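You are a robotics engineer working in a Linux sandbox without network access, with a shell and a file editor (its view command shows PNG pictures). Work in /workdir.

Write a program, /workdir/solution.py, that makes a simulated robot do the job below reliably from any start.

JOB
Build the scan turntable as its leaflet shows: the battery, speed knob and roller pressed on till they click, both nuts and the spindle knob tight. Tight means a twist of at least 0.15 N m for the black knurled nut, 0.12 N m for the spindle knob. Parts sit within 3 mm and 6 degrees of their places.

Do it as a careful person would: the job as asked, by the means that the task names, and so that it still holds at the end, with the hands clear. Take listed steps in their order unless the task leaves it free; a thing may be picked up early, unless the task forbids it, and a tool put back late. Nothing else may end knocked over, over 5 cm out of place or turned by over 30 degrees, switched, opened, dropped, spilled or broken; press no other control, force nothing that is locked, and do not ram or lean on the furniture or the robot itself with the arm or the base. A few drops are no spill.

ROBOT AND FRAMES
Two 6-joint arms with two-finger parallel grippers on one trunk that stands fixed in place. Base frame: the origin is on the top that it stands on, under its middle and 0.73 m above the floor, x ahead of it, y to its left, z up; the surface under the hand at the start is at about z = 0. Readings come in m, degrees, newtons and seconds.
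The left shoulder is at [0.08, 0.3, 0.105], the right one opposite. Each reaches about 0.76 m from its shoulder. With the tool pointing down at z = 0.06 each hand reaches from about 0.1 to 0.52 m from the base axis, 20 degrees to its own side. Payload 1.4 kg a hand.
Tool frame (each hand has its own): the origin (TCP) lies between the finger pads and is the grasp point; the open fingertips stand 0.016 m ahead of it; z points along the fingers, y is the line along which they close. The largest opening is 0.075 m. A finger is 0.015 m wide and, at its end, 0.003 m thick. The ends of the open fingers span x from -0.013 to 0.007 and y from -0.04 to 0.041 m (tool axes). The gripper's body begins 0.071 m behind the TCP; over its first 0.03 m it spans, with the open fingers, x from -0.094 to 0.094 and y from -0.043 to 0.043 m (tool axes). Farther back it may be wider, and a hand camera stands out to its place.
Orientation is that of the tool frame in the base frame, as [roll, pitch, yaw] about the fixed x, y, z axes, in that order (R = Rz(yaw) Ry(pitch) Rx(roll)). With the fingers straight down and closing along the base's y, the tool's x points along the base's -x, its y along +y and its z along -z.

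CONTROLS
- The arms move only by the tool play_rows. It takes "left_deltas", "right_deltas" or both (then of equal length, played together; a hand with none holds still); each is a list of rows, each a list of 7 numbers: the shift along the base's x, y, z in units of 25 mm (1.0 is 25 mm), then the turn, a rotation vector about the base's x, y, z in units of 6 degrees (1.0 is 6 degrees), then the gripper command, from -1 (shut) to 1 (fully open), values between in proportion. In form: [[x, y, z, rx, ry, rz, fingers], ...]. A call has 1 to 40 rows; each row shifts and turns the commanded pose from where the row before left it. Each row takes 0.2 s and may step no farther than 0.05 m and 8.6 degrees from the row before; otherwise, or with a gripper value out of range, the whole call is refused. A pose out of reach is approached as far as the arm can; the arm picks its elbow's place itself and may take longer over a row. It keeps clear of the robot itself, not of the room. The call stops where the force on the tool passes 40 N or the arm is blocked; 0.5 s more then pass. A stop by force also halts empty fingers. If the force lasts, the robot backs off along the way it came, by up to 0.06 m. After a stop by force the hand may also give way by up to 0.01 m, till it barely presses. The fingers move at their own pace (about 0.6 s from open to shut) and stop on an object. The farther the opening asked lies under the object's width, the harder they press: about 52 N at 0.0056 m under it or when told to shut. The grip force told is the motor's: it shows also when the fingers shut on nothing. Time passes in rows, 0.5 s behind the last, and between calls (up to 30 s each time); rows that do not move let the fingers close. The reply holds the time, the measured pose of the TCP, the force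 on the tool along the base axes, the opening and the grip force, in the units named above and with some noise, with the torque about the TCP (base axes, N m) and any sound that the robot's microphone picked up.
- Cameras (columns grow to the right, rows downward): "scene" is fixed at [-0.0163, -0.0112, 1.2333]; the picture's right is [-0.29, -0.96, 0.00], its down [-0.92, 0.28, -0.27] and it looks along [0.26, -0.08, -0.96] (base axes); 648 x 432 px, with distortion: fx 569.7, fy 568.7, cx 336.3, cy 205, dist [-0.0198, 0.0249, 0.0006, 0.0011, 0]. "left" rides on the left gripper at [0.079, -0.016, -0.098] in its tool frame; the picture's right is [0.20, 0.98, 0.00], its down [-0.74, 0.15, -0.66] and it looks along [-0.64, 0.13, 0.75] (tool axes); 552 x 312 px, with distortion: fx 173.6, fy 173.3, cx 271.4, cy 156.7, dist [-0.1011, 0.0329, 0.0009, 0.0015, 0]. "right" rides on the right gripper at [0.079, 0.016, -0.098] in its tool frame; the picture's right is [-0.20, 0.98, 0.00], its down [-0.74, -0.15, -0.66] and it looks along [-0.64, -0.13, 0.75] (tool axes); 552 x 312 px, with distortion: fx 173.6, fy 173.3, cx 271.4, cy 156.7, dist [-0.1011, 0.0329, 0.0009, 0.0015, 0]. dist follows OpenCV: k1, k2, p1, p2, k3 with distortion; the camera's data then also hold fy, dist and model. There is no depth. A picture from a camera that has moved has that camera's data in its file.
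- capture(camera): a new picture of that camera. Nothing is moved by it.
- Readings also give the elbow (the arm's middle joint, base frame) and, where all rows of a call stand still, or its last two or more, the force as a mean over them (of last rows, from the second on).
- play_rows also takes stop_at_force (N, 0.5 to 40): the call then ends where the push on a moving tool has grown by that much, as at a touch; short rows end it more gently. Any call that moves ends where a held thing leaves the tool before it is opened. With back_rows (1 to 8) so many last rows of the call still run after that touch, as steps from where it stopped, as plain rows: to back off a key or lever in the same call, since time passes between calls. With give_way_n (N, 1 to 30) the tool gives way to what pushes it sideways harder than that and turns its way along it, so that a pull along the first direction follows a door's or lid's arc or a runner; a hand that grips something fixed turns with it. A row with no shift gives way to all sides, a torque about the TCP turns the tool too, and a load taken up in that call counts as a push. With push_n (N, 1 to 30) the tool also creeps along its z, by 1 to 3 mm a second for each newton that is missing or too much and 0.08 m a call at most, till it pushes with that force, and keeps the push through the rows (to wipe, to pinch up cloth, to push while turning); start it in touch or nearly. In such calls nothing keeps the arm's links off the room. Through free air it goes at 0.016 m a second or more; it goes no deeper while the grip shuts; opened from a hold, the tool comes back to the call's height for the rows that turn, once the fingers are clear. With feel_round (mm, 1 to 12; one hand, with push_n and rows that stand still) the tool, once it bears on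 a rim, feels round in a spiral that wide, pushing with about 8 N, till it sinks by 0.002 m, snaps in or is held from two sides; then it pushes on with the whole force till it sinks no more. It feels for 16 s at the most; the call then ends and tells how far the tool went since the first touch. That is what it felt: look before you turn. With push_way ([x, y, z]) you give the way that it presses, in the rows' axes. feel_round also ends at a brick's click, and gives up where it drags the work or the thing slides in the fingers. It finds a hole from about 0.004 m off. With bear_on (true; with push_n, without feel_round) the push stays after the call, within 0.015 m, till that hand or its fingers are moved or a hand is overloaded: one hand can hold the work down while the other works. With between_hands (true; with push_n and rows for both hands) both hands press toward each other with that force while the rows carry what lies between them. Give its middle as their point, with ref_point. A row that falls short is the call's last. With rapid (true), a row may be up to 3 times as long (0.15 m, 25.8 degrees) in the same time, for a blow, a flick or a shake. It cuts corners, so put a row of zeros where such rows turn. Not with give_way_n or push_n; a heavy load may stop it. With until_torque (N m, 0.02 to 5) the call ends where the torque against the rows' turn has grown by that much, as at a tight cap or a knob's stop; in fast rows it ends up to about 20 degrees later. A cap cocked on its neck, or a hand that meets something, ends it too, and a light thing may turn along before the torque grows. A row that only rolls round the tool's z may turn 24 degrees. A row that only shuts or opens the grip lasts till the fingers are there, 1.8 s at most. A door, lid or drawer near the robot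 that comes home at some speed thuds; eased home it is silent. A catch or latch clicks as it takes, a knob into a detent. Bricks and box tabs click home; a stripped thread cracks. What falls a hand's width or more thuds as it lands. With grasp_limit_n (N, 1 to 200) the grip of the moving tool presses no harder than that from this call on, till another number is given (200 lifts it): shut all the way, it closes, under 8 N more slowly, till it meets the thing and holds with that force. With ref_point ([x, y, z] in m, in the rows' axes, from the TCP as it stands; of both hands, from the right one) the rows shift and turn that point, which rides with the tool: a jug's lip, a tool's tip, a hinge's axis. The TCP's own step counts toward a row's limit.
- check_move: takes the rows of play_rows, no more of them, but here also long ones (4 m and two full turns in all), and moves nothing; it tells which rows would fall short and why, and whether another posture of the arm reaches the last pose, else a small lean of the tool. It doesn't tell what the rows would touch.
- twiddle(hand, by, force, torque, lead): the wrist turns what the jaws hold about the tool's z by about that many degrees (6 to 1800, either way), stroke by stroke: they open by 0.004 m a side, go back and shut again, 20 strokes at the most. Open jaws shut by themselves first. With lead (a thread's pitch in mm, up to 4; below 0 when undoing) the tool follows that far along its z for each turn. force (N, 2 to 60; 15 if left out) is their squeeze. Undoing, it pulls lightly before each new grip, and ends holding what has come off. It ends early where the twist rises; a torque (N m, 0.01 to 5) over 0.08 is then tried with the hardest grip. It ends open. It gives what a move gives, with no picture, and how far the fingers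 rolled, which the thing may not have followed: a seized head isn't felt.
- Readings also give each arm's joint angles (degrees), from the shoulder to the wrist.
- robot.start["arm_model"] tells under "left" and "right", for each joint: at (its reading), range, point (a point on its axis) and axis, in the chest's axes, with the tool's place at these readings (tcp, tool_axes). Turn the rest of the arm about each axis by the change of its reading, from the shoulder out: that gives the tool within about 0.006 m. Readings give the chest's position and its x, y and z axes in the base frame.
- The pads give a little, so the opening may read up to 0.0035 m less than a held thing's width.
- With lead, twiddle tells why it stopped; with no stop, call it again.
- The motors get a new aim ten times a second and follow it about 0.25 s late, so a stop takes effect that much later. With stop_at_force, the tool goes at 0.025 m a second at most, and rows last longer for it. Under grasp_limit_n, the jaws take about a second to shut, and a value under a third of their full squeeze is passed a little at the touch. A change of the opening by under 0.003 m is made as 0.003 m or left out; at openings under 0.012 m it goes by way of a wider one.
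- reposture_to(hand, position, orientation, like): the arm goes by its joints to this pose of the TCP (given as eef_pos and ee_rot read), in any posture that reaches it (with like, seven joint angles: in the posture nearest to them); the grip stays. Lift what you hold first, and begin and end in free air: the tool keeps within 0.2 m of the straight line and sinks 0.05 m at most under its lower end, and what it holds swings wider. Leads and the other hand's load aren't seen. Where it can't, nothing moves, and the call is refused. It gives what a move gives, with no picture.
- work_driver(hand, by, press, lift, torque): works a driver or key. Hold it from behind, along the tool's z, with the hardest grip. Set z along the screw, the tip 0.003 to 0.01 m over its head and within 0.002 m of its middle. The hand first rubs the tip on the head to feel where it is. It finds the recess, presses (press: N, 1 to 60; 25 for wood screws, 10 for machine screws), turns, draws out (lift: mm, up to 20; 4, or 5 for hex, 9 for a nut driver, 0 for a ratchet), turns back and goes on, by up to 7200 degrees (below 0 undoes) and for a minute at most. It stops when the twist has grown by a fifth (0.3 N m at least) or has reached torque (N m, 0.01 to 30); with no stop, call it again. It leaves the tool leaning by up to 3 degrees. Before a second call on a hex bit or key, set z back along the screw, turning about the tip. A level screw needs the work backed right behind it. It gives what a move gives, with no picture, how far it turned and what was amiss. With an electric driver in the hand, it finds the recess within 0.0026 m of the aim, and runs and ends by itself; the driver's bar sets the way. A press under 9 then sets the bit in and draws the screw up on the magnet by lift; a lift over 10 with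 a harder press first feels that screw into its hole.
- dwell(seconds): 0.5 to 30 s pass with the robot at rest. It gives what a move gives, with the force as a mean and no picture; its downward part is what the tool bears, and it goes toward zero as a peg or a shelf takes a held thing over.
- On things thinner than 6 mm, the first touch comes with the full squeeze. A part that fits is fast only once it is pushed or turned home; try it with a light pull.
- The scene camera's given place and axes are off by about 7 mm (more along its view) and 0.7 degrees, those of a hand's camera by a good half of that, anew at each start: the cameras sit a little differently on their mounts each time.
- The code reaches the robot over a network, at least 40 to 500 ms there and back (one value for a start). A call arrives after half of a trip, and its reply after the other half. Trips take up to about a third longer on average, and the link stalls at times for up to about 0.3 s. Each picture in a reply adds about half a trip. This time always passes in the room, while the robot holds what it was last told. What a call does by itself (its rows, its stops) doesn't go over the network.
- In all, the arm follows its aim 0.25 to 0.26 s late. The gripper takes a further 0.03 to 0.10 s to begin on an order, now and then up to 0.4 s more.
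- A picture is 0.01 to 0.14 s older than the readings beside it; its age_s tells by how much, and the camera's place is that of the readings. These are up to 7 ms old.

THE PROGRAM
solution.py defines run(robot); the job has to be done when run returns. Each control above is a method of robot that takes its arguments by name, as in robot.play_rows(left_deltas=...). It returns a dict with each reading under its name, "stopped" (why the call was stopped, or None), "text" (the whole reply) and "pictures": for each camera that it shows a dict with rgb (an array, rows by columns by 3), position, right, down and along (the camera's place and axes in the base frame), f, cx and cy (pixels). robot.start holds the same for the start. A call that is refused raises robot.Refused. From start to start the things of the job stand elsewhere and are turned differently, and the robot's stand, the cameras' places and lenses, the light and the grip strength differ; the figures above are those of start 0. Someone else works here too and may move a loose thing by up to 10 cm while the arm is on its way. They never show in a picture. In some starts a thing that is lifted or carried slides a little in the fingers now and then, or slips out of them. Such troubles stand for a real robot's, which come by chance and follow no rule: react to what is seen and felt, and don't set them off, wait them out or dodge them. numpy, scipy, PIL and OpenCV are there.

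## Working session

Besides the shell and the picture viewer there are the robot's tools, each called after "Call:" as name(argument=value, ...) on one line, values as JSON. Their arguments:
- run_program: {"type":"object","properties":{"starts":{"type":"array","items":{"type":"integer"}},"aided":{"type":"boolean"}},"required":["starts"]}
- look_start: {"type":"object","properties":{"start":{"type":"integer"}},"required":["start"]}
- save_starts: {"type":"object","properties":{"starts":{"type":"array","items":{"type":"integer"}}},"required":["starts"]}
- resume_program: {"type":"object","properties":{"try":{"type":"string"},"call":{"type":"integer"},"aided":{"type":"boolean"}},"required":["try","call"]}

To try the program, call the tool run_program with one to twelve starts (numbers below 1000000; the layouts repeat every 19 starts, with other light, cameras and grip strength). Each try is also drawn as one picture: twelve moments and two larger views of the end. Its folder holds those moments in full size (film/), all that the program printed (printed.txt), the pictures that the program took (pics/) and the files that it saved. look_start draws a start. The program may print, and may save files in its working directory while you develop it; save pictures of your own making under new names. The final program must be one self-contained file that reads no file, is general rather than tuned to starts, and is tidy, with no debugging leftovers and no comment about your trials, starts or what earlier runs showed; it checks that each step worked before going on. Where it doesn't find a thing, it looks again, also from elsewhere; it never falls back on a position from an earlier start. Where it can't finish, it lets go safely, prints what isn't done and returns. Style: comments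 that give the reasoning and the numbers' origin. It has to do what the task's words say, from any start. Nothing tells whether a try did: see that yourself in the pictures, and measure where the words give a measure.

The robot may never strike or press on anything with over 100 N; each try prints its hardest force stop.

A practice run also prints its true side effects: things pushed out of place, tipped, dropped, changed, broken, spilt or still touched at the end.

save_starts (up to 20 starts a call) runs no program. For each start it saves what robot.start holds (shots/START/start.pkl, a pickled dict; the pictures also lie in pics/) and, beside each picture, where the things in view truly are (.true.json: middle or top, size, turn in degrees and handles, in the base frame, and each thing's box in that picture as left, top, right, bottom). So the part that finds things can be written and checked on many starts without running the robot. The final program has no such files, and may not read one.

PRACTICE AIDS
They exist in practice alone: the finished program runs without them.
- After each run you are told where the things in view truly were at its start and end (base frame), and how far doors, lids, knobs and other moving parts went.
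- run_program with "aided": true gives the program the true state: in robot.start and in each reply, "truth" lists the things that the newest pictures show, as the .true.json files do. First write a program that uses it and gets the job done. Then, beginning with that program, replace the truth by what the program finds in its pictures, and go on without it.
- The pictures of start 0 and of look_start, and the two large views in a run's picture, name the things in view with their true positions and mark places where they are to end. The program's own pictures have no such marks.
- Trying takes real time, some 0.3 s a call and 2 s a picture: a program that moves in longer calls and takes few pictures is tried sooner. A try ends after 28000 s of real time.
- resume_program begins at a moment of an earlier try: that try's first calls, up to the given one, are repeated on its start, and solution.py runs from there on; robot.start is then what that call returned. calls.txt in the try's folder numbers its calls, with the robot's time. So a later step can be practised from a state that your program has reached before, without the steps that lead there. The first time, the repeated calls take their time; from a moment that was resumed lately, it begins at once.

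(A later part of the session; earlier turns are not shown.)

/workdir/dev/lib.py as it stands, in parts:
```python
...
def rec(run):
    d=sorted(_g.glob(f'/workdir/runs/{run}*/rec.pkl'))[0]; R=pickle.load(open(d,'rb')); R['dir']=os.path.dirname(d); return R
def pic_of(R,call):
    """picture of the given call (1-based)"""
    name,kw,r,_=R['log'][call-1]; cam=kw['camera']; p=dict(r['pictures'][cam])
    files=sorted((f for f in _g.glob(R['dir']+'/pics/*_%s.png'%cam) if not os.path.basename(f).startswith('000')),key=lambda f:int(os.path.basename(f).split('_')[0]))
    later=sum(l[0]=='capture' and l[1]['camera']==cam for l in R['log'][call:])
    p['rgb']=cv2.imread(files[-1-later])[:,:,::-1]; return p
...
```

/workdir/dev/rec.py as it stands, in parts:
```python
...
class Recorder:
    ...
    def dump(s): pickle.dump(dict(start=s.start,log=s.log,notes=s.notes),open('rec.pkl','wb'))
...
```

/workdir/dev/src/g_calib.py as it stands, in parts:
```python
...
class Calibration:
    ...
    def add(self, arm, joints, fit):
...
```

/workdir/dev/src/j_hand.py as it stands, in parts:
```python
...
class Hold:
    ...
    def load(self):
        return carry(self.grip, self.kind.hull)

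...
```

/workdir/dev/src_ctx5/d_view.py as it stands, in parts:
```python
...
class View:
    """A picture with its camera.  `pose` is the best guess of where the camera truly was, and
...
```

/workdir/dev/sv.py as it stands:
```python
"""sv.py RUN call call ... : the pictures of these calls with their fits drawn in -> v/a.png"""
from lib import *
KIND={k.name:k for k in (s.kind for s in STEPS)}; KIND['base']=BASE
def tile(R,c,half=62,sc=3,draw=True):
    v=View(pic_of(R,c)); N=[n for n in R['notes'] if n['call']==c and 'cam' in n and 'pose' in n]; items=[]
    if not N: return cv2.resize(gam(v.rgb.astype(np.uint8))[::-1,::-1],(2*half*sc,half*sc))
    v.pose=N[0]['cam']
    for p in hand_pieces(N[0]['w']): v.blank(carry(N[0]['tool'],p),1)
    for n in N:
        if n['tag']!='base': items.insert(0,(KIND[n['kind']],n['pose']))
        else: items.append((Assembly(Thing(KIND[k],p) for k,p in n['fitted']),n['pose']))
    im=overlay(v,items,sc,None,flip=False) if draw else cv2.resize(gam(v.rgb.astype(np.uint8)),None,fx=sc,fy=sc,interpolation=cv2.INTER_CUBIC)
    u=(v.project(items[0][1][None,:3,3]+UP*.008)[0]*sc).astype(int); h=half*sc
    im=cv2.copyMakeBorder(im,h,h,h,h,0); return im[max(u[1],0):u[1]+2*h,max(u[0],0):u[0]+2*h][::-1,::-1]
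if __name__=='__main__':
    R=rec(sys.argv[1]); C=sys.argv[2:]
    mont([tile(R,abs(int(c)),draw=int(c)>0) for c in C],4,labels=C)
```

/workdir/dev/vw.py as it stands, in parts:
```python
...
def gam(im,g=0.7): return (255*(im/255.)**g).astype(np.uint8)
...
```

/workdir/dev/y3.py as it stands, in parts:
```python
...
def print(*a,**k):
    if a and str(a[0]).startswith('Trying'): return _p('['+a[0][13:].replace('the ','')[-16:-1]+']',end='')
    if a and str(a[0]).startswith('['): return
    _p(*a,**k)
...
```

```bash
cd /workdir/dev; python t100.py 038_start52 483 1100 land base | cut -c1-200 | head -40; cat ../runs/038_start52/printed.txt | cut -c1-300 | tail -12;  python - <<'E'
from lib import *
R=rec('038_start52')
N=[n for n in R['notes'] if n['tag']=='stock' and n['call']>=480]
for n in N[:1]+N[-1:]:
    print(n['call'],[(k,np.round(p[:3,3]*1e3).astype(int).tolist(),round(float(w),2)) for k,p,w in n['loose']], 'clutter',np.round(np.array(n['clutter'])*1e3).tolist())
for n in R['notes']:
    if n['tag']=='move': print(n['call'],n['kind'],n['arm'],np.round(n['pose'][:3,3]*1e3), round(n['cost'],2))
E
```

```text
485 SETBACK no grip takes the nut to its place
486 SETBACK no grip takes the nut to its place
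487 SETBACK no grip takes the nut to its place
488 SETBACK no grip takes the nut to its place
489 SETBACK no grip takes the nut to its place
490 SETBACK no grip takes the nut to its place
57 ller l p1 m94; 80 tery l p3; 106 otor l p1 m74; 131 knob l p2; 157 ller l p1; [195 385] route lacks 4
183 dler l p2 m84; 208 drum r p1 m83; 233 post r p1 m78; 256 post r p1 m75; Trying anew: the ball post is not where it was seen.
Trying anew: the ball post is not where it was seen.
279 post rrl p1 m87; 319 idge l p2 m91; 346 nut l p3 s18 T0.41; Trying anew: no grip takes the nut to its place.
Trying anew: no grip takes the nut to its place.
Trying anew: no grip takes the nut to its place.
Trying anew: no grip takes the nut to its place.
Trying anew: no grip takes the nut to its place.
Trying anew: no grip takes the nut to its place.
483 nut  p0; GAVE UP
wall 1014 calls 490 sim 1041
485 [('speed knob', [389, 458, 0], 0.11), ('roller', [252, 454, 0], 0.17), ('roller', [253, 512, 0], 0.3), ('ball post', [298, 430, 0], 0.25), ('speed knob', [391, 433, 0], 0.25), ('nut', [428, -206, 0], 0.93), ('nut', [586, 136, 1], 1.94), ('ball post', [328, 499, 0], 0.34), ('marker peg', [515, -117, 0], 1.98), ('marker peg', [135, -172, 0], 0.87), ('spindle knob', [634, 423, 0], 0.13), ('spindle knob', [203, -203, 0], 0.87), ('platter', [549, -369, 0], 0.9), ('spindle knob', [477, 414, 0], 0.2)] clutter []
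490 [('speed knob', [389, 458, 0], 0.11), ('roller', [252, 454, 0], 0.17), ('roller', [253, 512, 0], 0.3), ('ball post', [298, 430, 0], 0.25), ('speed knob', [391, 433, 0], 0.25), ('nut', [428, -206, 0], 0.93), ('nut', [586, 136, 1], 1.94), ('ball post', [328, 499, 0], 0.34), ('marker peg', [515, -117, 0], 1.98), ('spindle knob', [634, 423, 0], 0.13), ('platter', [549, -369, 0], 0.9), ('spindle knob', [203, -203, 0], 0.87), ('marker peg', [135, -172, 0], 0.88), ('spindle knob', [477, 414, 0], 0.2)] clutter []
59 speed controller left [523. 279.  -0.] 0.86
83 battery left [353. 133.   0.] 0.73
109 motor left [254.  64.   0.] 1.45
134 speed knob left [415. 151.  -0.] 1.16
160 roller left [273. 162.   0.] 1.65
186 idler left [605. 217.  -0.] 4.64
211 drum right [188. -24.  -1.] 1.42
236 ball post right [285. -48.   0.] 0.94
259 ball post right [ 331. -408.   -0.] 1.56
282 ball post right [517. -13.  -0.] 2.81
290 ball post right [517. -13.  -0.] 3.29
298 ball post left [517. -13.  -0.] 4.02
322 bridge left [386. 244.  -1.] 2.33
349 nut left [512.  84.   0.] 2.16
```

```bash
cd /workdir/dev; python t100.py 038_start52 279 360 land base peck sink stroke | cut -c1-200 | head -60; python - <<'E'
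from lib import *
R=rec('038_start52')
for n in R['notes']:
    if n['tag']=='ident' and abs(n['pose'][0,3]-0.586)<0.02 and abs(n['pose'][1,3]-0.136)<0.02: print(n['call'],n['was'],n['kind'],round(n['score'],2),round(n['match'],2),np.round(n['pose'][:3,3]*1e3))
import json,glob
t=json.load(open(glob.glob('../shots/14/pics/*scene*.true.json')[0]))
print(t if not isinstance(t,list) else [(x.get('name'),x.get('middle') or x.get('top')) for x in t])
E
```

```text
279 inspect 0.75 0.86 91 [-0.5, 1.7, 1.1, 61.6, 2.6, 0.0]
282 MOVE ball post right 2.81 [517.1, -13.1, -0.0] lean 0 toolz [ 0.35  0.2  -0.91] None
284 ident nut -> nut 2.01 0.97 [512.5, 86.1, -0.7]
284 ident marker peg -> marker peg 1.94 0.93 [515.6, -114.0, 0.5]
284 SETBACK the ball post is not where it was seen
290 MOVE ball post right 3.29 [517.1, -13.1, -0.0] lean 0 toolz [ 0.43  0.25 -0.87] None
292 ident nut -> nut 2.01 0.98 [511.7, 86.9, -0.4]
292 ident marker peg -> marker peg 2.02 1.00 [515.5, -113.2, 0.3]
292 SETBACK the ball post is not where it was seen
298 MOVE ball post left 4.02 [517.1, -13.1, -0.0] lean 0 toolz [ 0.35 -0.35 -0.87] None
300 ident nut -> nut 1.98 0.98 [511.6, 83.9, 0.2]
300 ident ball post -> ball post 1.93 1.00 [517.4, -15.7, -0.2]
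300 ident marker peg -> marker peg 2.02 0.98 [515.3, -116.6, 0.4]
304 low ball post 0.87 [516.8, -15.5, 1.5] [517.4, -15.7, -0.2] 0
307 held 0.89 0.89 [-0.3, 0.4, 0.4] [-0.3, 0.4, 0.4] w 16.5
312 held 0.57 0.64 [-0.3, 0.7, 0.4] [-2.4, 2.4, -11.0] w 16.5
319 inspect 0.87 0.77 92 [-6.3, 5.3, 3.2, 53.3, 58.3, 0.3]
322 MOVE bridge left 2.33 [385.7, 244.2, -1.1] lean 0 toolz [-0.   -0.31 -0.95] None
324 ident bridge -> bridge 2.02 0.97 [386.8, 242.6, -0.4]
328 low bridge 0.96 [386.1, 242.9, 0.1] [386.8, 242.6, -0.4] 1
331 held 0.92 0.92 [-0.2, -0.0, 0.5] [-0.2, -0.0, 0.5] w 24.9
336 held 0.91 0.91 [-0.3, -0.1, 0.2] [-0.3, -0.1, 0.2] w 24.9
346 inspect 0.91 0.93 244 [-1.0, -1.0, 0.3, -4.4, 14.1, 0.2]
349 MOVE nut left 2.16 [511.6, 83.9, 0.2] lean 0 toolz [ 0.22 -0.22 -0.95] None
351 ident nut -> nut 1.92 0.95 [511.8, 84.2, -0.1]
355 low nut 0.86 [511.7, 84.7, 0.4] [511.8, 84.2, -0.1] 0
358 held 0.91 0.91 [0.2, -0.1, 0.0] [0.2, -0.1, 0.0] w 20.6
188 spindle knob nut 0.94 0.94 [586. 136.   1.]
{'time_s': 0.0, 'things': [{'name': 'turntable base', 'centre': [0.407, -0.045, 0.048], 'size': [0.25, 0.14, 0.097], 'yaw': -90.0, 'tilt': 0, 'foot_top_z': [0.0, 0.097], 'box': [279, 111, 400, 191]}, {'name': 'speed controller', 'centre': [0.521, 0.278, 0.016], 'size': [0.046, 0.036, 0.031], 'yaw': 5.0, 'tilt': 0, 'foot_top_z': [0.0, 0.031], 'box': [207, 66, 223, 88]}, {'name': 'can motor', 'centre': [0.255, 0.064, 0.02], 'size': [0.026, 0.026, 0.039], 'yaw': 53.0, 'tilt': 0, 'foot_top_z': [0.0, 0.039], 'box': [271, 198, 284, 212]}, {'name': 'idler wheel', 'centre': [0.601, 0.217, 0.006], 'size': [0.044, 0.044, 0.012], 'yaw': 152.0, 'tilt': 0, 'foot_top_z': [0.0, 0.012], 'box': [238, 41, 257, 60]}, {'name': 'drum wheel', 'centre': [0.189, -0.024, 0.011], 'size': [0.056, 0.056, 0.022], 'yaw':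 -154.0, 'tilt': 0, 'foot_top_z': [0.0, 0.022], 'box': [297, 229, 324, 256]}, {'name': 'ball post', 'centre': [0.287, -0.048, 0.026], 'size': [0.018, 0.018, 0.052], 'yaw': -135.0, 'tilt': 0, 'foot_top_z': [0.0, 0.052], 'box': [326, 195, 335, 207]}, {'name': 'ball post', 'centre': [0.516, -0.013, 0.026], 'size': [0.018, 0.018, 0.052], 'yaw': 77.0, 'tilt': 0, 'foot_top_z': [0.0, 0.052], 'box': [332, 93, 340, 108]}, {'name': 'ball post', 'centre': [0.332, -0.407, 0.026], 'size': [0.018, 0.018, 0.052], 'yaw': 117.0, 'tilt': 0, 'foot_top_z': [0.0, 0.052]}, {'name': 'motor bridge', 'centre': [0.385, 0.242, 0.005], 'size': [0.026, 0.11, 0.01], 'yaw': 72.0, 'tilt': 0, 'foot_top_z': [0.0, 0.01], 'box': [197, 112, 232, 159]}, {'name': 'scan platter', 'centre': [0.549, -0.367, 0.011], 'size': [0.128, 0.128, 0.022], 'yaw': 28.0, 'tilt': 0, 'foot_top_z': [0.0, 0.022]}, {'name': 'marker peg', 'centre': [0.137, -0.171, 0.022], 'size': [0.016, 0.016, 0.044], 'yaw': -117.0, 'tilt': 0, 'foot_top_z': [0.0, 0.045], 'box': [369, 275, 377, 283]}, {'name': 'marker peg', 'centre': [0.336, -0.273, 0.022], 'size': [0.016, 0.016, 0.044], 'yaw': 27.0, 'tilt': 62, 'foot_top_z': [0.001, 0.042], 'box': [427, 194, 443, 205]}, {'name': 'marker peg', 'centre': [0.514, -0.113, 0.022], 'size': [0.016, 0.016, 0.044], 'yaw': -106.0, 'tilt': 0, 'foot_top_z': [0.0, 0.045], 'box': [375, 104, 383, 115]}, {'name': 'battery pack', 'centre': [0.352, 0.133, 0.01], 'size': [0.052, 0.03, 0.02], 'yaw': 174.0, 'tilt': 0, 'foot_top_z': [0.0, 0.02], 'box': [248, 145, 268, 171]}, {'name': 'speed knob', 'centre': [0.415, 0.15, 0.008], 'size': [0.02, 0.02, 0.015], 'yaw': -130.0, 'tilt': 0, 'foot_top_z': [0.0, 0.015], 'box': [252, 126, 262, 136]}, {'name': 'drive roller', 'centre': [0.273, 0.161, 0.007], 'size': [0.016, 0.016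, 0.013], 'yaw': 107.0, 'tilt': 0, 'foot_top_z': [0.0, 0.013], 'box': [234, 186, 242, 193]}]}
```

View /workdir/runs/038_start52/film/11_1041s.png

```text
The path /workdir/runs/038_start52/film/11_1041s.png does not exist. Please provide a valid path.
```

```bash
cd /workdir/dev; ls ../runs/038_start52/film; python sv.py 038_start52 188 -188 284 292; python - <<'E'
from lib import *
R=rec('038_start52')
v=View(pic_of(R,485))
im=cv2.resize(gam(v.rgb.astype(np.uint8)),None,fx=2,fy=2,interpolation=cv2.INTER_CUBIC)
cv2.imwrite('/workdir/v/b.png',im[...,::-1])
E
```

```text
00_0s.png
01_62s.png
02_116s.png
03_197s.png
04_283s.png
05_404s.png
06_530s.png
07_619s.png
08_738s.png
09_972s.png
10_1048s.png
11_1058s.png
```

View /workdir/v/a.png

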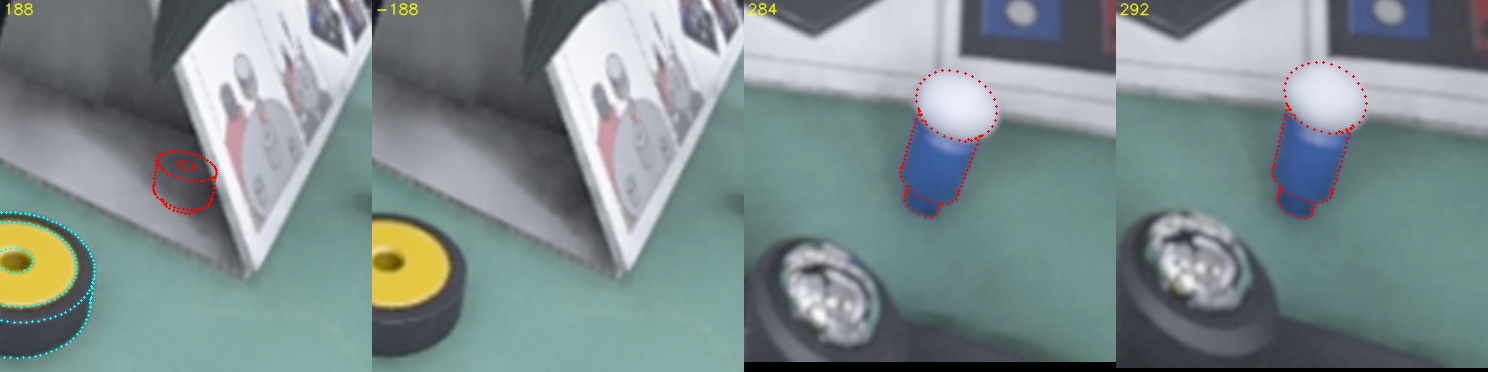

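View /workdir/v/b.png

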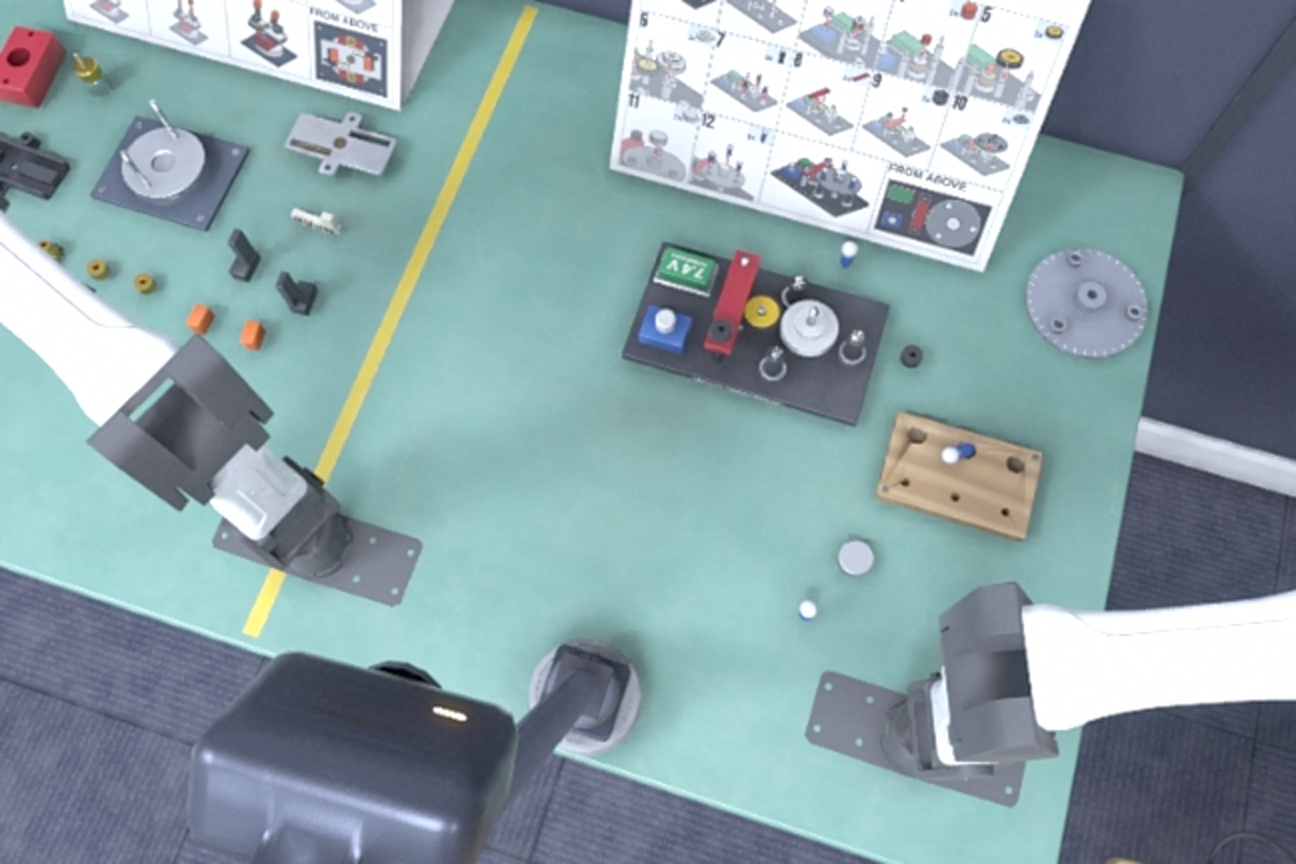

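```bash
cd /workdir/dev; python - <<'E'
from lib import *
R=rec('038_start49')
N=[n for n in R['notes'] if n['tag']=='stock' and n['call']>=877]
for n in N[:2]+N[-1:]:
    print(n['call'],[(k,np.round(p[:3,3]*1e3).astype(int).tolist(),round(float(w),2)) for k,p,w in n['loose']], 'clutter',np.round(np.array(n['clutter'])*1e3).tolist())
for n in R['notes']:
    if n['tag']=='ident' and n['kind']=='marker peg': print(n['call'],n['was'],n['kind'],round(n['score'],2),round(n['match'],2),np.round(n['pose'][:3,3]*1e3))
E
python sv.py 038_start49 893 900 902 910 913 916; cat src/c_kit.py | sed -n 60,113p
```

```text
879 [('drum', [486, 489, 0], 0.07), ('nut', [329, 499, 0], 0.24), ('speed knob', [390, 435, 0], 0.0), ('roller', [239, 453, 0], 0.19), ('nut', [302, 423, 0], 0.32), ('speed knob', [458, 460, 0], 0.07), ('speed knob', [389, 460, 0], 0.05), ('roller', [240, 515, 0], 0.18), ('nut', [478, 399, 0], 1.43), ('marker peg', [138, -223, 2], 1.96), ('nut', [591, 410, 0], 0.01)] clutter [[699.0, -318.0, 25.0], [22.0, -318.0, 25.0]]
921 [('drum', [486, 489, 0], 0.07), ('nut', [329, 499, 0], 0.24), ('speed knob', [390, 435, 0], 0.0), ('roller', [239, 453, 0], 0.19), ('nut', [302, 423, 0], 0.32), ('speed knob', [458, 460, 0], 0.07), ('speed knob', [389, 460, 0], 0.05), ('roller', [240, 515, 0], 0.18), ('nut', [478, 399, 0], 1.43), ('nut', [591, 410, 0], 0.01), ('marker peg', [469, -87, 72], 0.5), ('marker peg', [497, -96, 0], 0.91)] clutter [[698.0, -317.0, 25.0], [22.0, -318.0, 25.0], [60.0, -23.0, 25.0]]
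925 [('drum', [486, 489, 0], 0.07), ('nut', [329, 499, 0], 0.24), ('speed knob', [390, 435, 0], 0.0), ('roller', [239, 453, 0], 0.19), ('nut', [302, 423, 0], 0.32), ('speed knob', [458, 460, 0], 0.07), ('speed knob', [389, 460, 0], 0.05), ('roller', [240, 515, 0], 0.18), ('nut', [478, 399, 0], 1.43), ('nut', [591, 410, 0], 0.01), ('marker peg', [469, -87, 72], 0.5), ('marker peg', [497, -96, 0], 0.91)] clutter [[698.0, -317.0, 25.0], [22.0, -318.0, 25.0]]
283 marker peg marker peg 1.62 0.81 [ 134. -218.    1.]
470 marker peg marker peg 1.96 0.96 [ 138. -223.    2.]
827 marker peg marker peg 1.47 0.88 [ 503. -149.    0.]
827 marker peg marker peg 1.85 0.85 [ 512. -202.    1.]
855 marker peg marker peg 1.55 0.86 [ 503. -150.    0.]
882 marker peg marker peg 1.7 0.7 [ 135. -219.   -0.]
        rotation = about(1, lean * DEG) @ about(2, -yaw * DEG)
        return pose(-(rotation @ self.middle) * [1, 1, 0] - (self.hull @ rotation[2]).min() * UP, rotation)


CONTROLLER = Kind('speed controller', [Box((45.7, 35.6), 0.6, 17.5, 'blue'), Cylinder(5.7, 17.5, 20.4, 'metal'),
                                       Cylinder(2.8, 20.4, 30.3, 'metal')], 12.5, (36, 46), round=False, period=180)
BATTERY = Kind('battery', [Box((51.4, 29.4), 0.8, 19, 'green')], 15.5, (30, 52), round=False, period=180, marked=1,
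               patches=[Box((42, 15), 19, 19, 'print')])
MOTOR = Kind('motor', [Cylinder(13.1, 0, 12.1, 'mirror'), Cylinder(13.2, 12.1, 23.3, 'copper'),
                       Cylinder(13.2, 23.3, 26.5, 'metal'), Cylinder(1.9, 26.5, 37.9, 'metal')], 24, (26,))
SPEED_KNOB = Kind('speed knob', [Cylinder(9.8, 0.5, 14.5, 'white')], 9, (20,), marked=-1)
ROLLER = Kind('roller', [Cylinder(7.9, 0.4, 11.8, 'orange')], 9, (16,), marked=-1)
IDLER = Kind('idler', [Cylinder(22.2, 0.8, 11.8, 'black')], 9, (44,),
             rings=[(0, 0, 17.3, 11.8, -1), (0, 0, 5, 11.8, 1)], patches=[Cylinder(17.3, 11.8, 11.8, 'yellow')])
DRUM = Kind('drum', [Cylinder(28.2, 1, 12.1, 'white'), Cylinder(16.1, 12.1, 22.1, 'white')], 20.5, (32,),
            rings=[(0, 0, 5.6, 22.1, 1)])
POST = Kind('ball post', [Cylinder(8.85, 0.3, 44.1, 'dark'), Ball(5.45, 46.9, 'chrome')], 33, (18,), marked=1)
BRIDGE = Kind('bridge', [Box((25.8, 110.3), 0, 10.1, 'red')], 8.5, (0, 26), round=False, period=180,
              rings=[(0, y, 4.1, 10.1, 1) for _, y in STUDS])
NUT = Kind('nut', [Cylinder(7, 0, 4, 'black'), Cylinder(10.9, 4, 15.8, 'black')], 12, (22,), rings=[(0, 0, 3.1, 15.8, 1)])
BOSSES = thirds(48)
PLATTER = Kind('platter', [Cylinder(64, 0.5, 6, 'grey'), Cylinder(15, 6, 22, 'grey')]
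               + [Cylinder(7.8, 6, 15.3, 'grey', at=at) for at in BOSSES], 17.5, (30,), period=120,
               rings=[(0, 0, 5.6, 22, 1)] + [(*at, 4.3, 15.3, 1) for at in BOSSES])
SPINDLE_KNOB = Kind('spindle knob', [Cylinder(16.7, 0.5, 14, 'mirror'), Cylinder(16.5, 14, 15, 'metal')], 9, (33,), marked=-1)
PEG = Kind('marker peg', [Cylinder(3.8, 0.2, 9, 'blue'), Cylinder(6.25, 9, 31, 'blue'), Ball(7.75, 36.1, 'white')], 27, (15,))


class Step:
    """A part and its place, `at` (mm) on the base or on the part that is its `host`.  Heights are
    of the part's foot above the table: it meets nothing above `top`, is reckoned at `rim` when it
    bears on the pin or the hole's mouth, goes in from up to `play` off, and ends at `seat`.  Some
    go in by only a short `lead` before they have to be pressed or screwed."""

    def __init__(self, kind, at, top, rim, seat, play, finish=None, host=None, lead=0):
        self.kind, self.at, self.finish, self.host = kind, np.array(at) * MM, finish, host
        self.top, self.rim, self.seat, self.play, self.lead = np.array([top, rim, seat, play, lead]) * MM


# The leaflet's steps, in its order.
STEPS = [Step(CONTROLLER, PINS, 22, 21.2, 14, 0.9),
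         Step(BATTERY, FRAME, 20.5, 18.6, 14, 1.3, 'click', lead=3),
         Step(MOTOR, MOTOR_RING, 26.5, 25.2, 14, 1.5),
         Step(SPEED_KNOB, (0, 0), 45, 44, 35, 0.9, 'click', CONTROLLER),
         Step(ROLLER, (0, 0), 53.5, 53.0, 44, 0.9, 'click', MOTOR),
         Step(IDLER, AXLE, 61.5, 60.4, 44, 1.1),
         Step(DRUM, SPINDLE, 97, 87, 44, 1.3),
         *[Step(POST, at, 26.5, 25.1, 14, 1.2) for at in POST_RINGS],
         Step(BRIDGE, MOTOR_RING, 77, 75.8, 58, 1.5),
         *[Step(NUT, at, 77, 76.3, 68, 1.5, 'screw', lead=2.8) for at in STUDS],
         Step(PLATTER, SPINDLE, 97, 87, 66, 1.3),
         Step(SPINDLE_KNOB, SPINDLE, 97, 96.7, 89.5, 1.5, 'screw', lead=2),
         *[Step(PEG, at, 82.5, 81.2, 72, 1.0, host=PLATTER) for at in BOSSES]]
KINDS = list(dict.fromkeys(step.kind for step in STEPS))Traceback (most recent call last):
  File "/workdir/dev/sv.py", line 17, in <module>
    mont([tile(R,abs(int(c)),draw=int(c)>0) for c in C],4,labels=C)
          ~~~~^^^^^^^^^^^^^^^^^^^^^^^^^^^^^
  File "/workdir/dev/sv.py", line 5, in tile
    v=View(pic_of(R,c)); N=[n for n in R['notes'] if n['call']==c and 'cam' in n and 'pose' in n]; items=[]
           ~~~~~~^^^^^
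  File "/workdir/dev/lib.py", line 19, in pic_of
    name,kw,r,_=R['log'][call-1]; cam=kw['camera']; p=dict(r['pictures'][cam])
                                      ~~^^^^^^^^^^
KeyError: 'camera'
```

View /workdir/v/a.png

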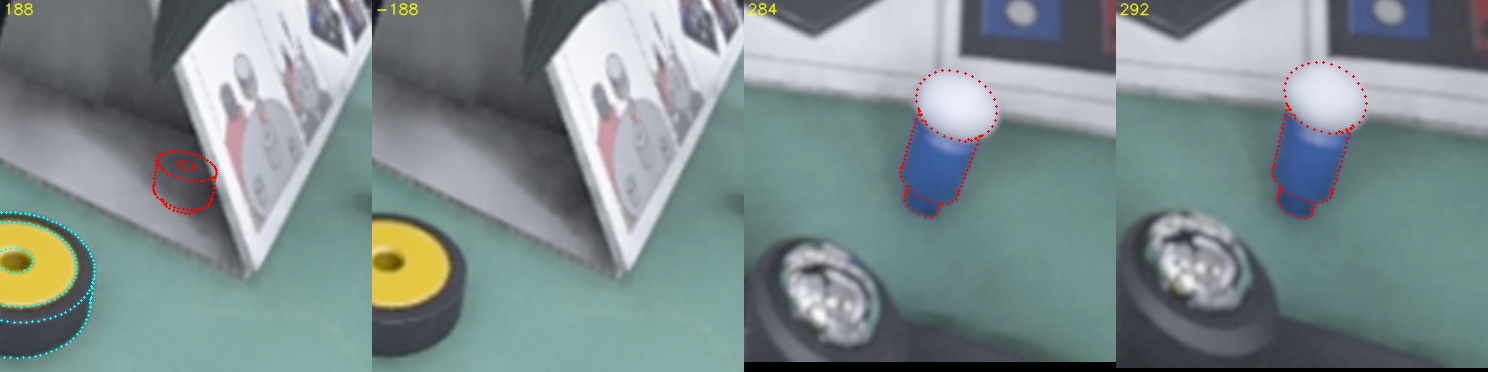

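```bash
cd /workdir/dev; cat > t101.py <<'E'
"""confirmed idents: later picked (true) or not"""
import sys,glob,os
from lib import *
rows=[]
for d in sorted(glob.glob('../runs/03[2568]_start*')):
    run=os.path.basename(d)
    try: R=rec(run)
    except Exception as e: continue
    N=R['notes']
    lows=[n for n in N if n['tag']=='low']
    bs=[n for n in N if n['tag']=='base']
    if not bs: continue
    by=bs[0]['pose'][1,3]; bx=bs[0]['pose'][0,3]
    for n in N:
        if n['tag']=='ident' and min(n['match'],n['score']-0.15)>0.58:
            p=n['pose'][:3,3]
            same=any(l['kind']==n['kind'] and np.linalg.norm(l['pose'][:2,3]-p[:2])<0.012 for l in lows)
            anyk=any(np.linalg.norm(l['pose'][:2,3]-p[:2])<0.012 for l in lows)
            col=n['score']-n['match']-0.1*(n['was']==n['kind'])
            rows.append((run,n['call'],n['kind'],n['match'],col,p[0]-bx,p[1]-by,same,anyk,p))
import pickle; pickle.dump(rows,open('/tmp/rows.pkl','wb'))
T=[r for r in rows if r[7]]
print(len(rows),len(T))
print('true colour pct',np.percentile([r[4] for r in T],[0,0.5,1,2,5,10,50]).round(2),'match',np.percentile([r[3] for r in T],[0,0.5,1,2,5,10,50]).round(2))
print('true low colour'); 
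for r in sorted(T,key=lambda r:r[4])[:25]: print(' ',r[0],r[1],r[2],'%.2f %.2f'%(r[3],r[4]),np.round(r[9]*1e3))
print('max dy true',sorted(round(r[6],3) for r in T)[-12:])
print('not picked')
seen=set()
for r in rows:
    if not r[7]:
        k=(r[0],r[2],tuple(np.round(r[9][:2]*50)))
        if k in seen: continue
        seen.add(k)
        if r[4]<0.55 or r[6]>0.33 or r[8]: print(' ',r[0],r[1],r[2],'%.2f %.2f'%(r[3],r[4]),np.round(r[9]*1e3),'dy %.2f'%r[6],'other kind' if r[8] else '')
E
timeout 550 python t101.py
```

```text
1366 1268
true colour pct [-0.1   0.08  0.18  0.35  0.48  0.59  0.88] match [0.59 0.63 0.65 0.69 0.78 0.82 0.93]
true low colour
  036_start37 356 spindle knob 1.00 -0.10 [ 117. -172.   -1.]
  038_start56 264 spindle knob 1.00 -0.06 [ 120. -173.   -0.]
  036_start33 218 drum 0.79 -0.04 [188. -23.  -0.]
  038_start53 311 platter 0.86 -0.00 [ 444. -517.    3.]
  038_start48 916 spindle knob 0.99 0.05 [155. -80.  -1.]
  032_start24 139 platter 0.92 0.05 [ 453. -258.    0.]
  036_start29 125 idler 0.88 0.07 [382. 165.  -0.]
  036_start37 85 battery 0.91 0.09 [121. 121.   1.]
  032_start24 194 idler 0.98 0.10 [108. 179.   2.]
  038_start48 80 marker peg 0.82 0.12 [246. -38.   0.]
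  032_start32 85 speed knob 0.78 0.16 [237.  40.  -0.]
  038_start48 484 marker peg 0.85 0.16 [ 275. -166.    0.]
  032_start24 261 platter 0.93 0.18 [ 453. -257.    0.]
  032_start29 265 idler 0.97 0.18 [381. 165.  -1.]
  036_start36 340 marker peg 0.94 0.18 [ 181. -354.    0.]
  036_start38 254 bridge 0.96 0.18 [ 99. -69.  -0.]
  036_start43 828 marker peg 0.90 0.19 [ 192. -108.    0.]
  036_start14 420 bridge 0.79 0.21 [385. 242.  -2.]
  036_start36 729 spindle knob 1.00 0.22 [189. -75.  -2.]
  032_start24 1076 marker peg 0.93 0.23 [ 191. -109.    1.]
  038_start51 70 battery 1.00 0.30 [200. 104.   0.]
  038_start50 676 spindle knob 1.00 0.31 [103. -36.  -0.]
  036_start29 662 spindle knob 1.00 0.34 [156. -82.  -1.]
  038_start48 1093 marker peg 0.61 0.34 [ 198. -321.    0.]
  032_start24 264 platter 0.91 0.35 [ 453. -258.    0.]
max dy true [np.float64(0.373), np.float64(0.375), np.float64(0.385), np.float64(0.387), np.float64(0.4), np.float64(0.4), np.float64(0.401), np.float64(0.402), np.float64(0.407), np.float64(0.417), np.float64(0.418), np.float64(0.42)]
not picked
  032_start24 84 ball post 0.71 0.51 [289. 435.   6.] dy 0.48 
  032_start24 146 roller 0.60 0.50 [246. 519.   0.] dy 0.56 
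  032_start24 146 roller 0.65 0.49 [247. 456.   0.] dy 0.50 
  032_start24 146 speed knob 0.62 0.58 [390. 430.  -1.] dy 0.48 
  032_start24 146 nut 0.62 0.65 [290. 433.  -0.] dy 0.48 
  032_start24 155 spindle knob 0.78 0.71 [484. 415.   1.] dy 0.46 
  032_start24 155 speed knob 0.58 0.36 [463. 460.   1.] dy 0.51 
  032_start24 285 ball post 0.60 0.27 [ 529. -455.   -1.] dy -0.41 
  032_start29 1122 nut 0.64 0.77 [286. 366.  -1.] dy 0.46 
  032_start29 1122 nut 0.59 0.63 [306. 446.  -0.] dy 0.54 
  032_start29 1122 roller 0.77 0.54 [232. 399.   0.] dy 0.50 
  032_start29 1122 roller 0.69 0.45 [246. 462.   0.] dy 0.56 
  032_start29 1307 spindle knob 0.63 0.16 [610. 133.  -1.] dy 0.23 
  032_start29 1345 speed knob 0.77 0.36 [458. 404.   0.] dy 0.50 
  032_start29 1441 speed knob 0.61 0.49 [384. 377.   0.] dy 0.47 
  032_start29 1542 speed knob 0.61 0.49 [396. 386.   2.] dy 0.48 
  032_start29 1542 ball post 0.63 0.47 [323. 441.   3.] dy 0.54 
  032_start29 1542 speed knob 0.72 0.35 [467. 419.   1.] dy 0.52 
  032_start36 371 spindle knob 0.76 0.54 [  43. -388.   -1.] dy -0.24 
  036_start14 208 roller 0.72 0.70 [241. 452.  -0.] dy 0.50 
  036_start14 208 nut 0.70 0.70 [311. 497.  -0.] dy 0.54 
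  036_start14 208 ball post 0.80 0.86 [293. 421.   0.] dy 0.47 
  036_start14 246 spindle knob 0.61 0.31 [484. 419.   0.] dy 0.47 
  036_start14 246 speed knob 0.69 0.61 [392. 433.   0.] dy 0.48 
  036_start14 246 ball post 0.69 0.59 [301. 436.  -1.] dy 0.48 
  036_start14 1235 speed knob 0.69 0.55 [397. 414.   1.] dy 0.46 
  036_start14 1276 roller 0.75 0.45 [247. 505.   0.] dy 0.55 
  036_start33 903 roller 0.70 0.60 [239. 512.   0.] dy 0.56 
  036_start33 903 roller 0.67 0.44 [241. 447.  -0.] dy 0.49 
  036_start33 903 ball post 0.69 0.45 [310. 417.   0.] dy 0.46 
  036_start33 906 roller 0.75 0.54 [239. 452.   0.] dy 0.50 
  036_start33 906 nut 0.64 0.73 [292. 421.  -0.] dy 0.47 
  036_start33 906 speed knob 0.82 0.73 [394. 429.   0.] dy 0.48 
  036_start33 906 speed knob 0.62 0.58 [386. 462.  -0.] dy 0.51 
  036_start33 909 speed knob 0.69 0.14 [392. 467.   0.] dy 0.51 
  036_start36 159 spindle knob 0.59 0.46 [  55. -217.   -1.] dy -0.07 
  036_start37 153 roller 0.66 0.50 [246. 452.   0.] dy 0.51 
  036_start37 153 roller 0.73 0.59 [234. 450.   0.] dy 0.51 
  036_start37 156 speed knob 0.59 0.33 [390. 446.   0.] dy 0.51 
  036_start37 162 ball post 0.67 0.59 [321. 499.   1.] dy 0.56 
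  036_start41 265 bridge 0.86 0.89 [456. 275.  -1.] dy 0.36 
  036_start43 83 ball post 0.72 0.59 [298. 434.   0.] dy 0.48 
  038_start46 105 motor 0.82 0.91 [301. 308.  -1.] dy 0.37 
  038_start46 135 motor 0.93 0.80 [229. 312.   1.] dy 0.38 
  038_start46 213 idler 0.96 0.82 [483. 265.  -1.] dy 0.33 
  038_start48 1150 ball post 0.65 0.55 [317. 439.  -0.] dy 0.54 
  038_start48 1150 nut 0.68 0.45 [291. 372.  -0.] dy 0.47 
  038_start48 1187 ball post 0.61 0.56 [313. 451.   0.] dy 0.55 
  038_start49 209 nut 0.69 0.50 [478. 399.  -0.] dy 0.44 
  038_start50 190 speed knob 0.72 0.70 [392. 477.  -0.] dy 0.49 
  038_start52 188 nut 0.94 0.00 [586. 136.   1.] dy 0.18 
  038_start61 207 spindle knob 0.60 0.46 [602. 172.   0.] dy 0.22 
```

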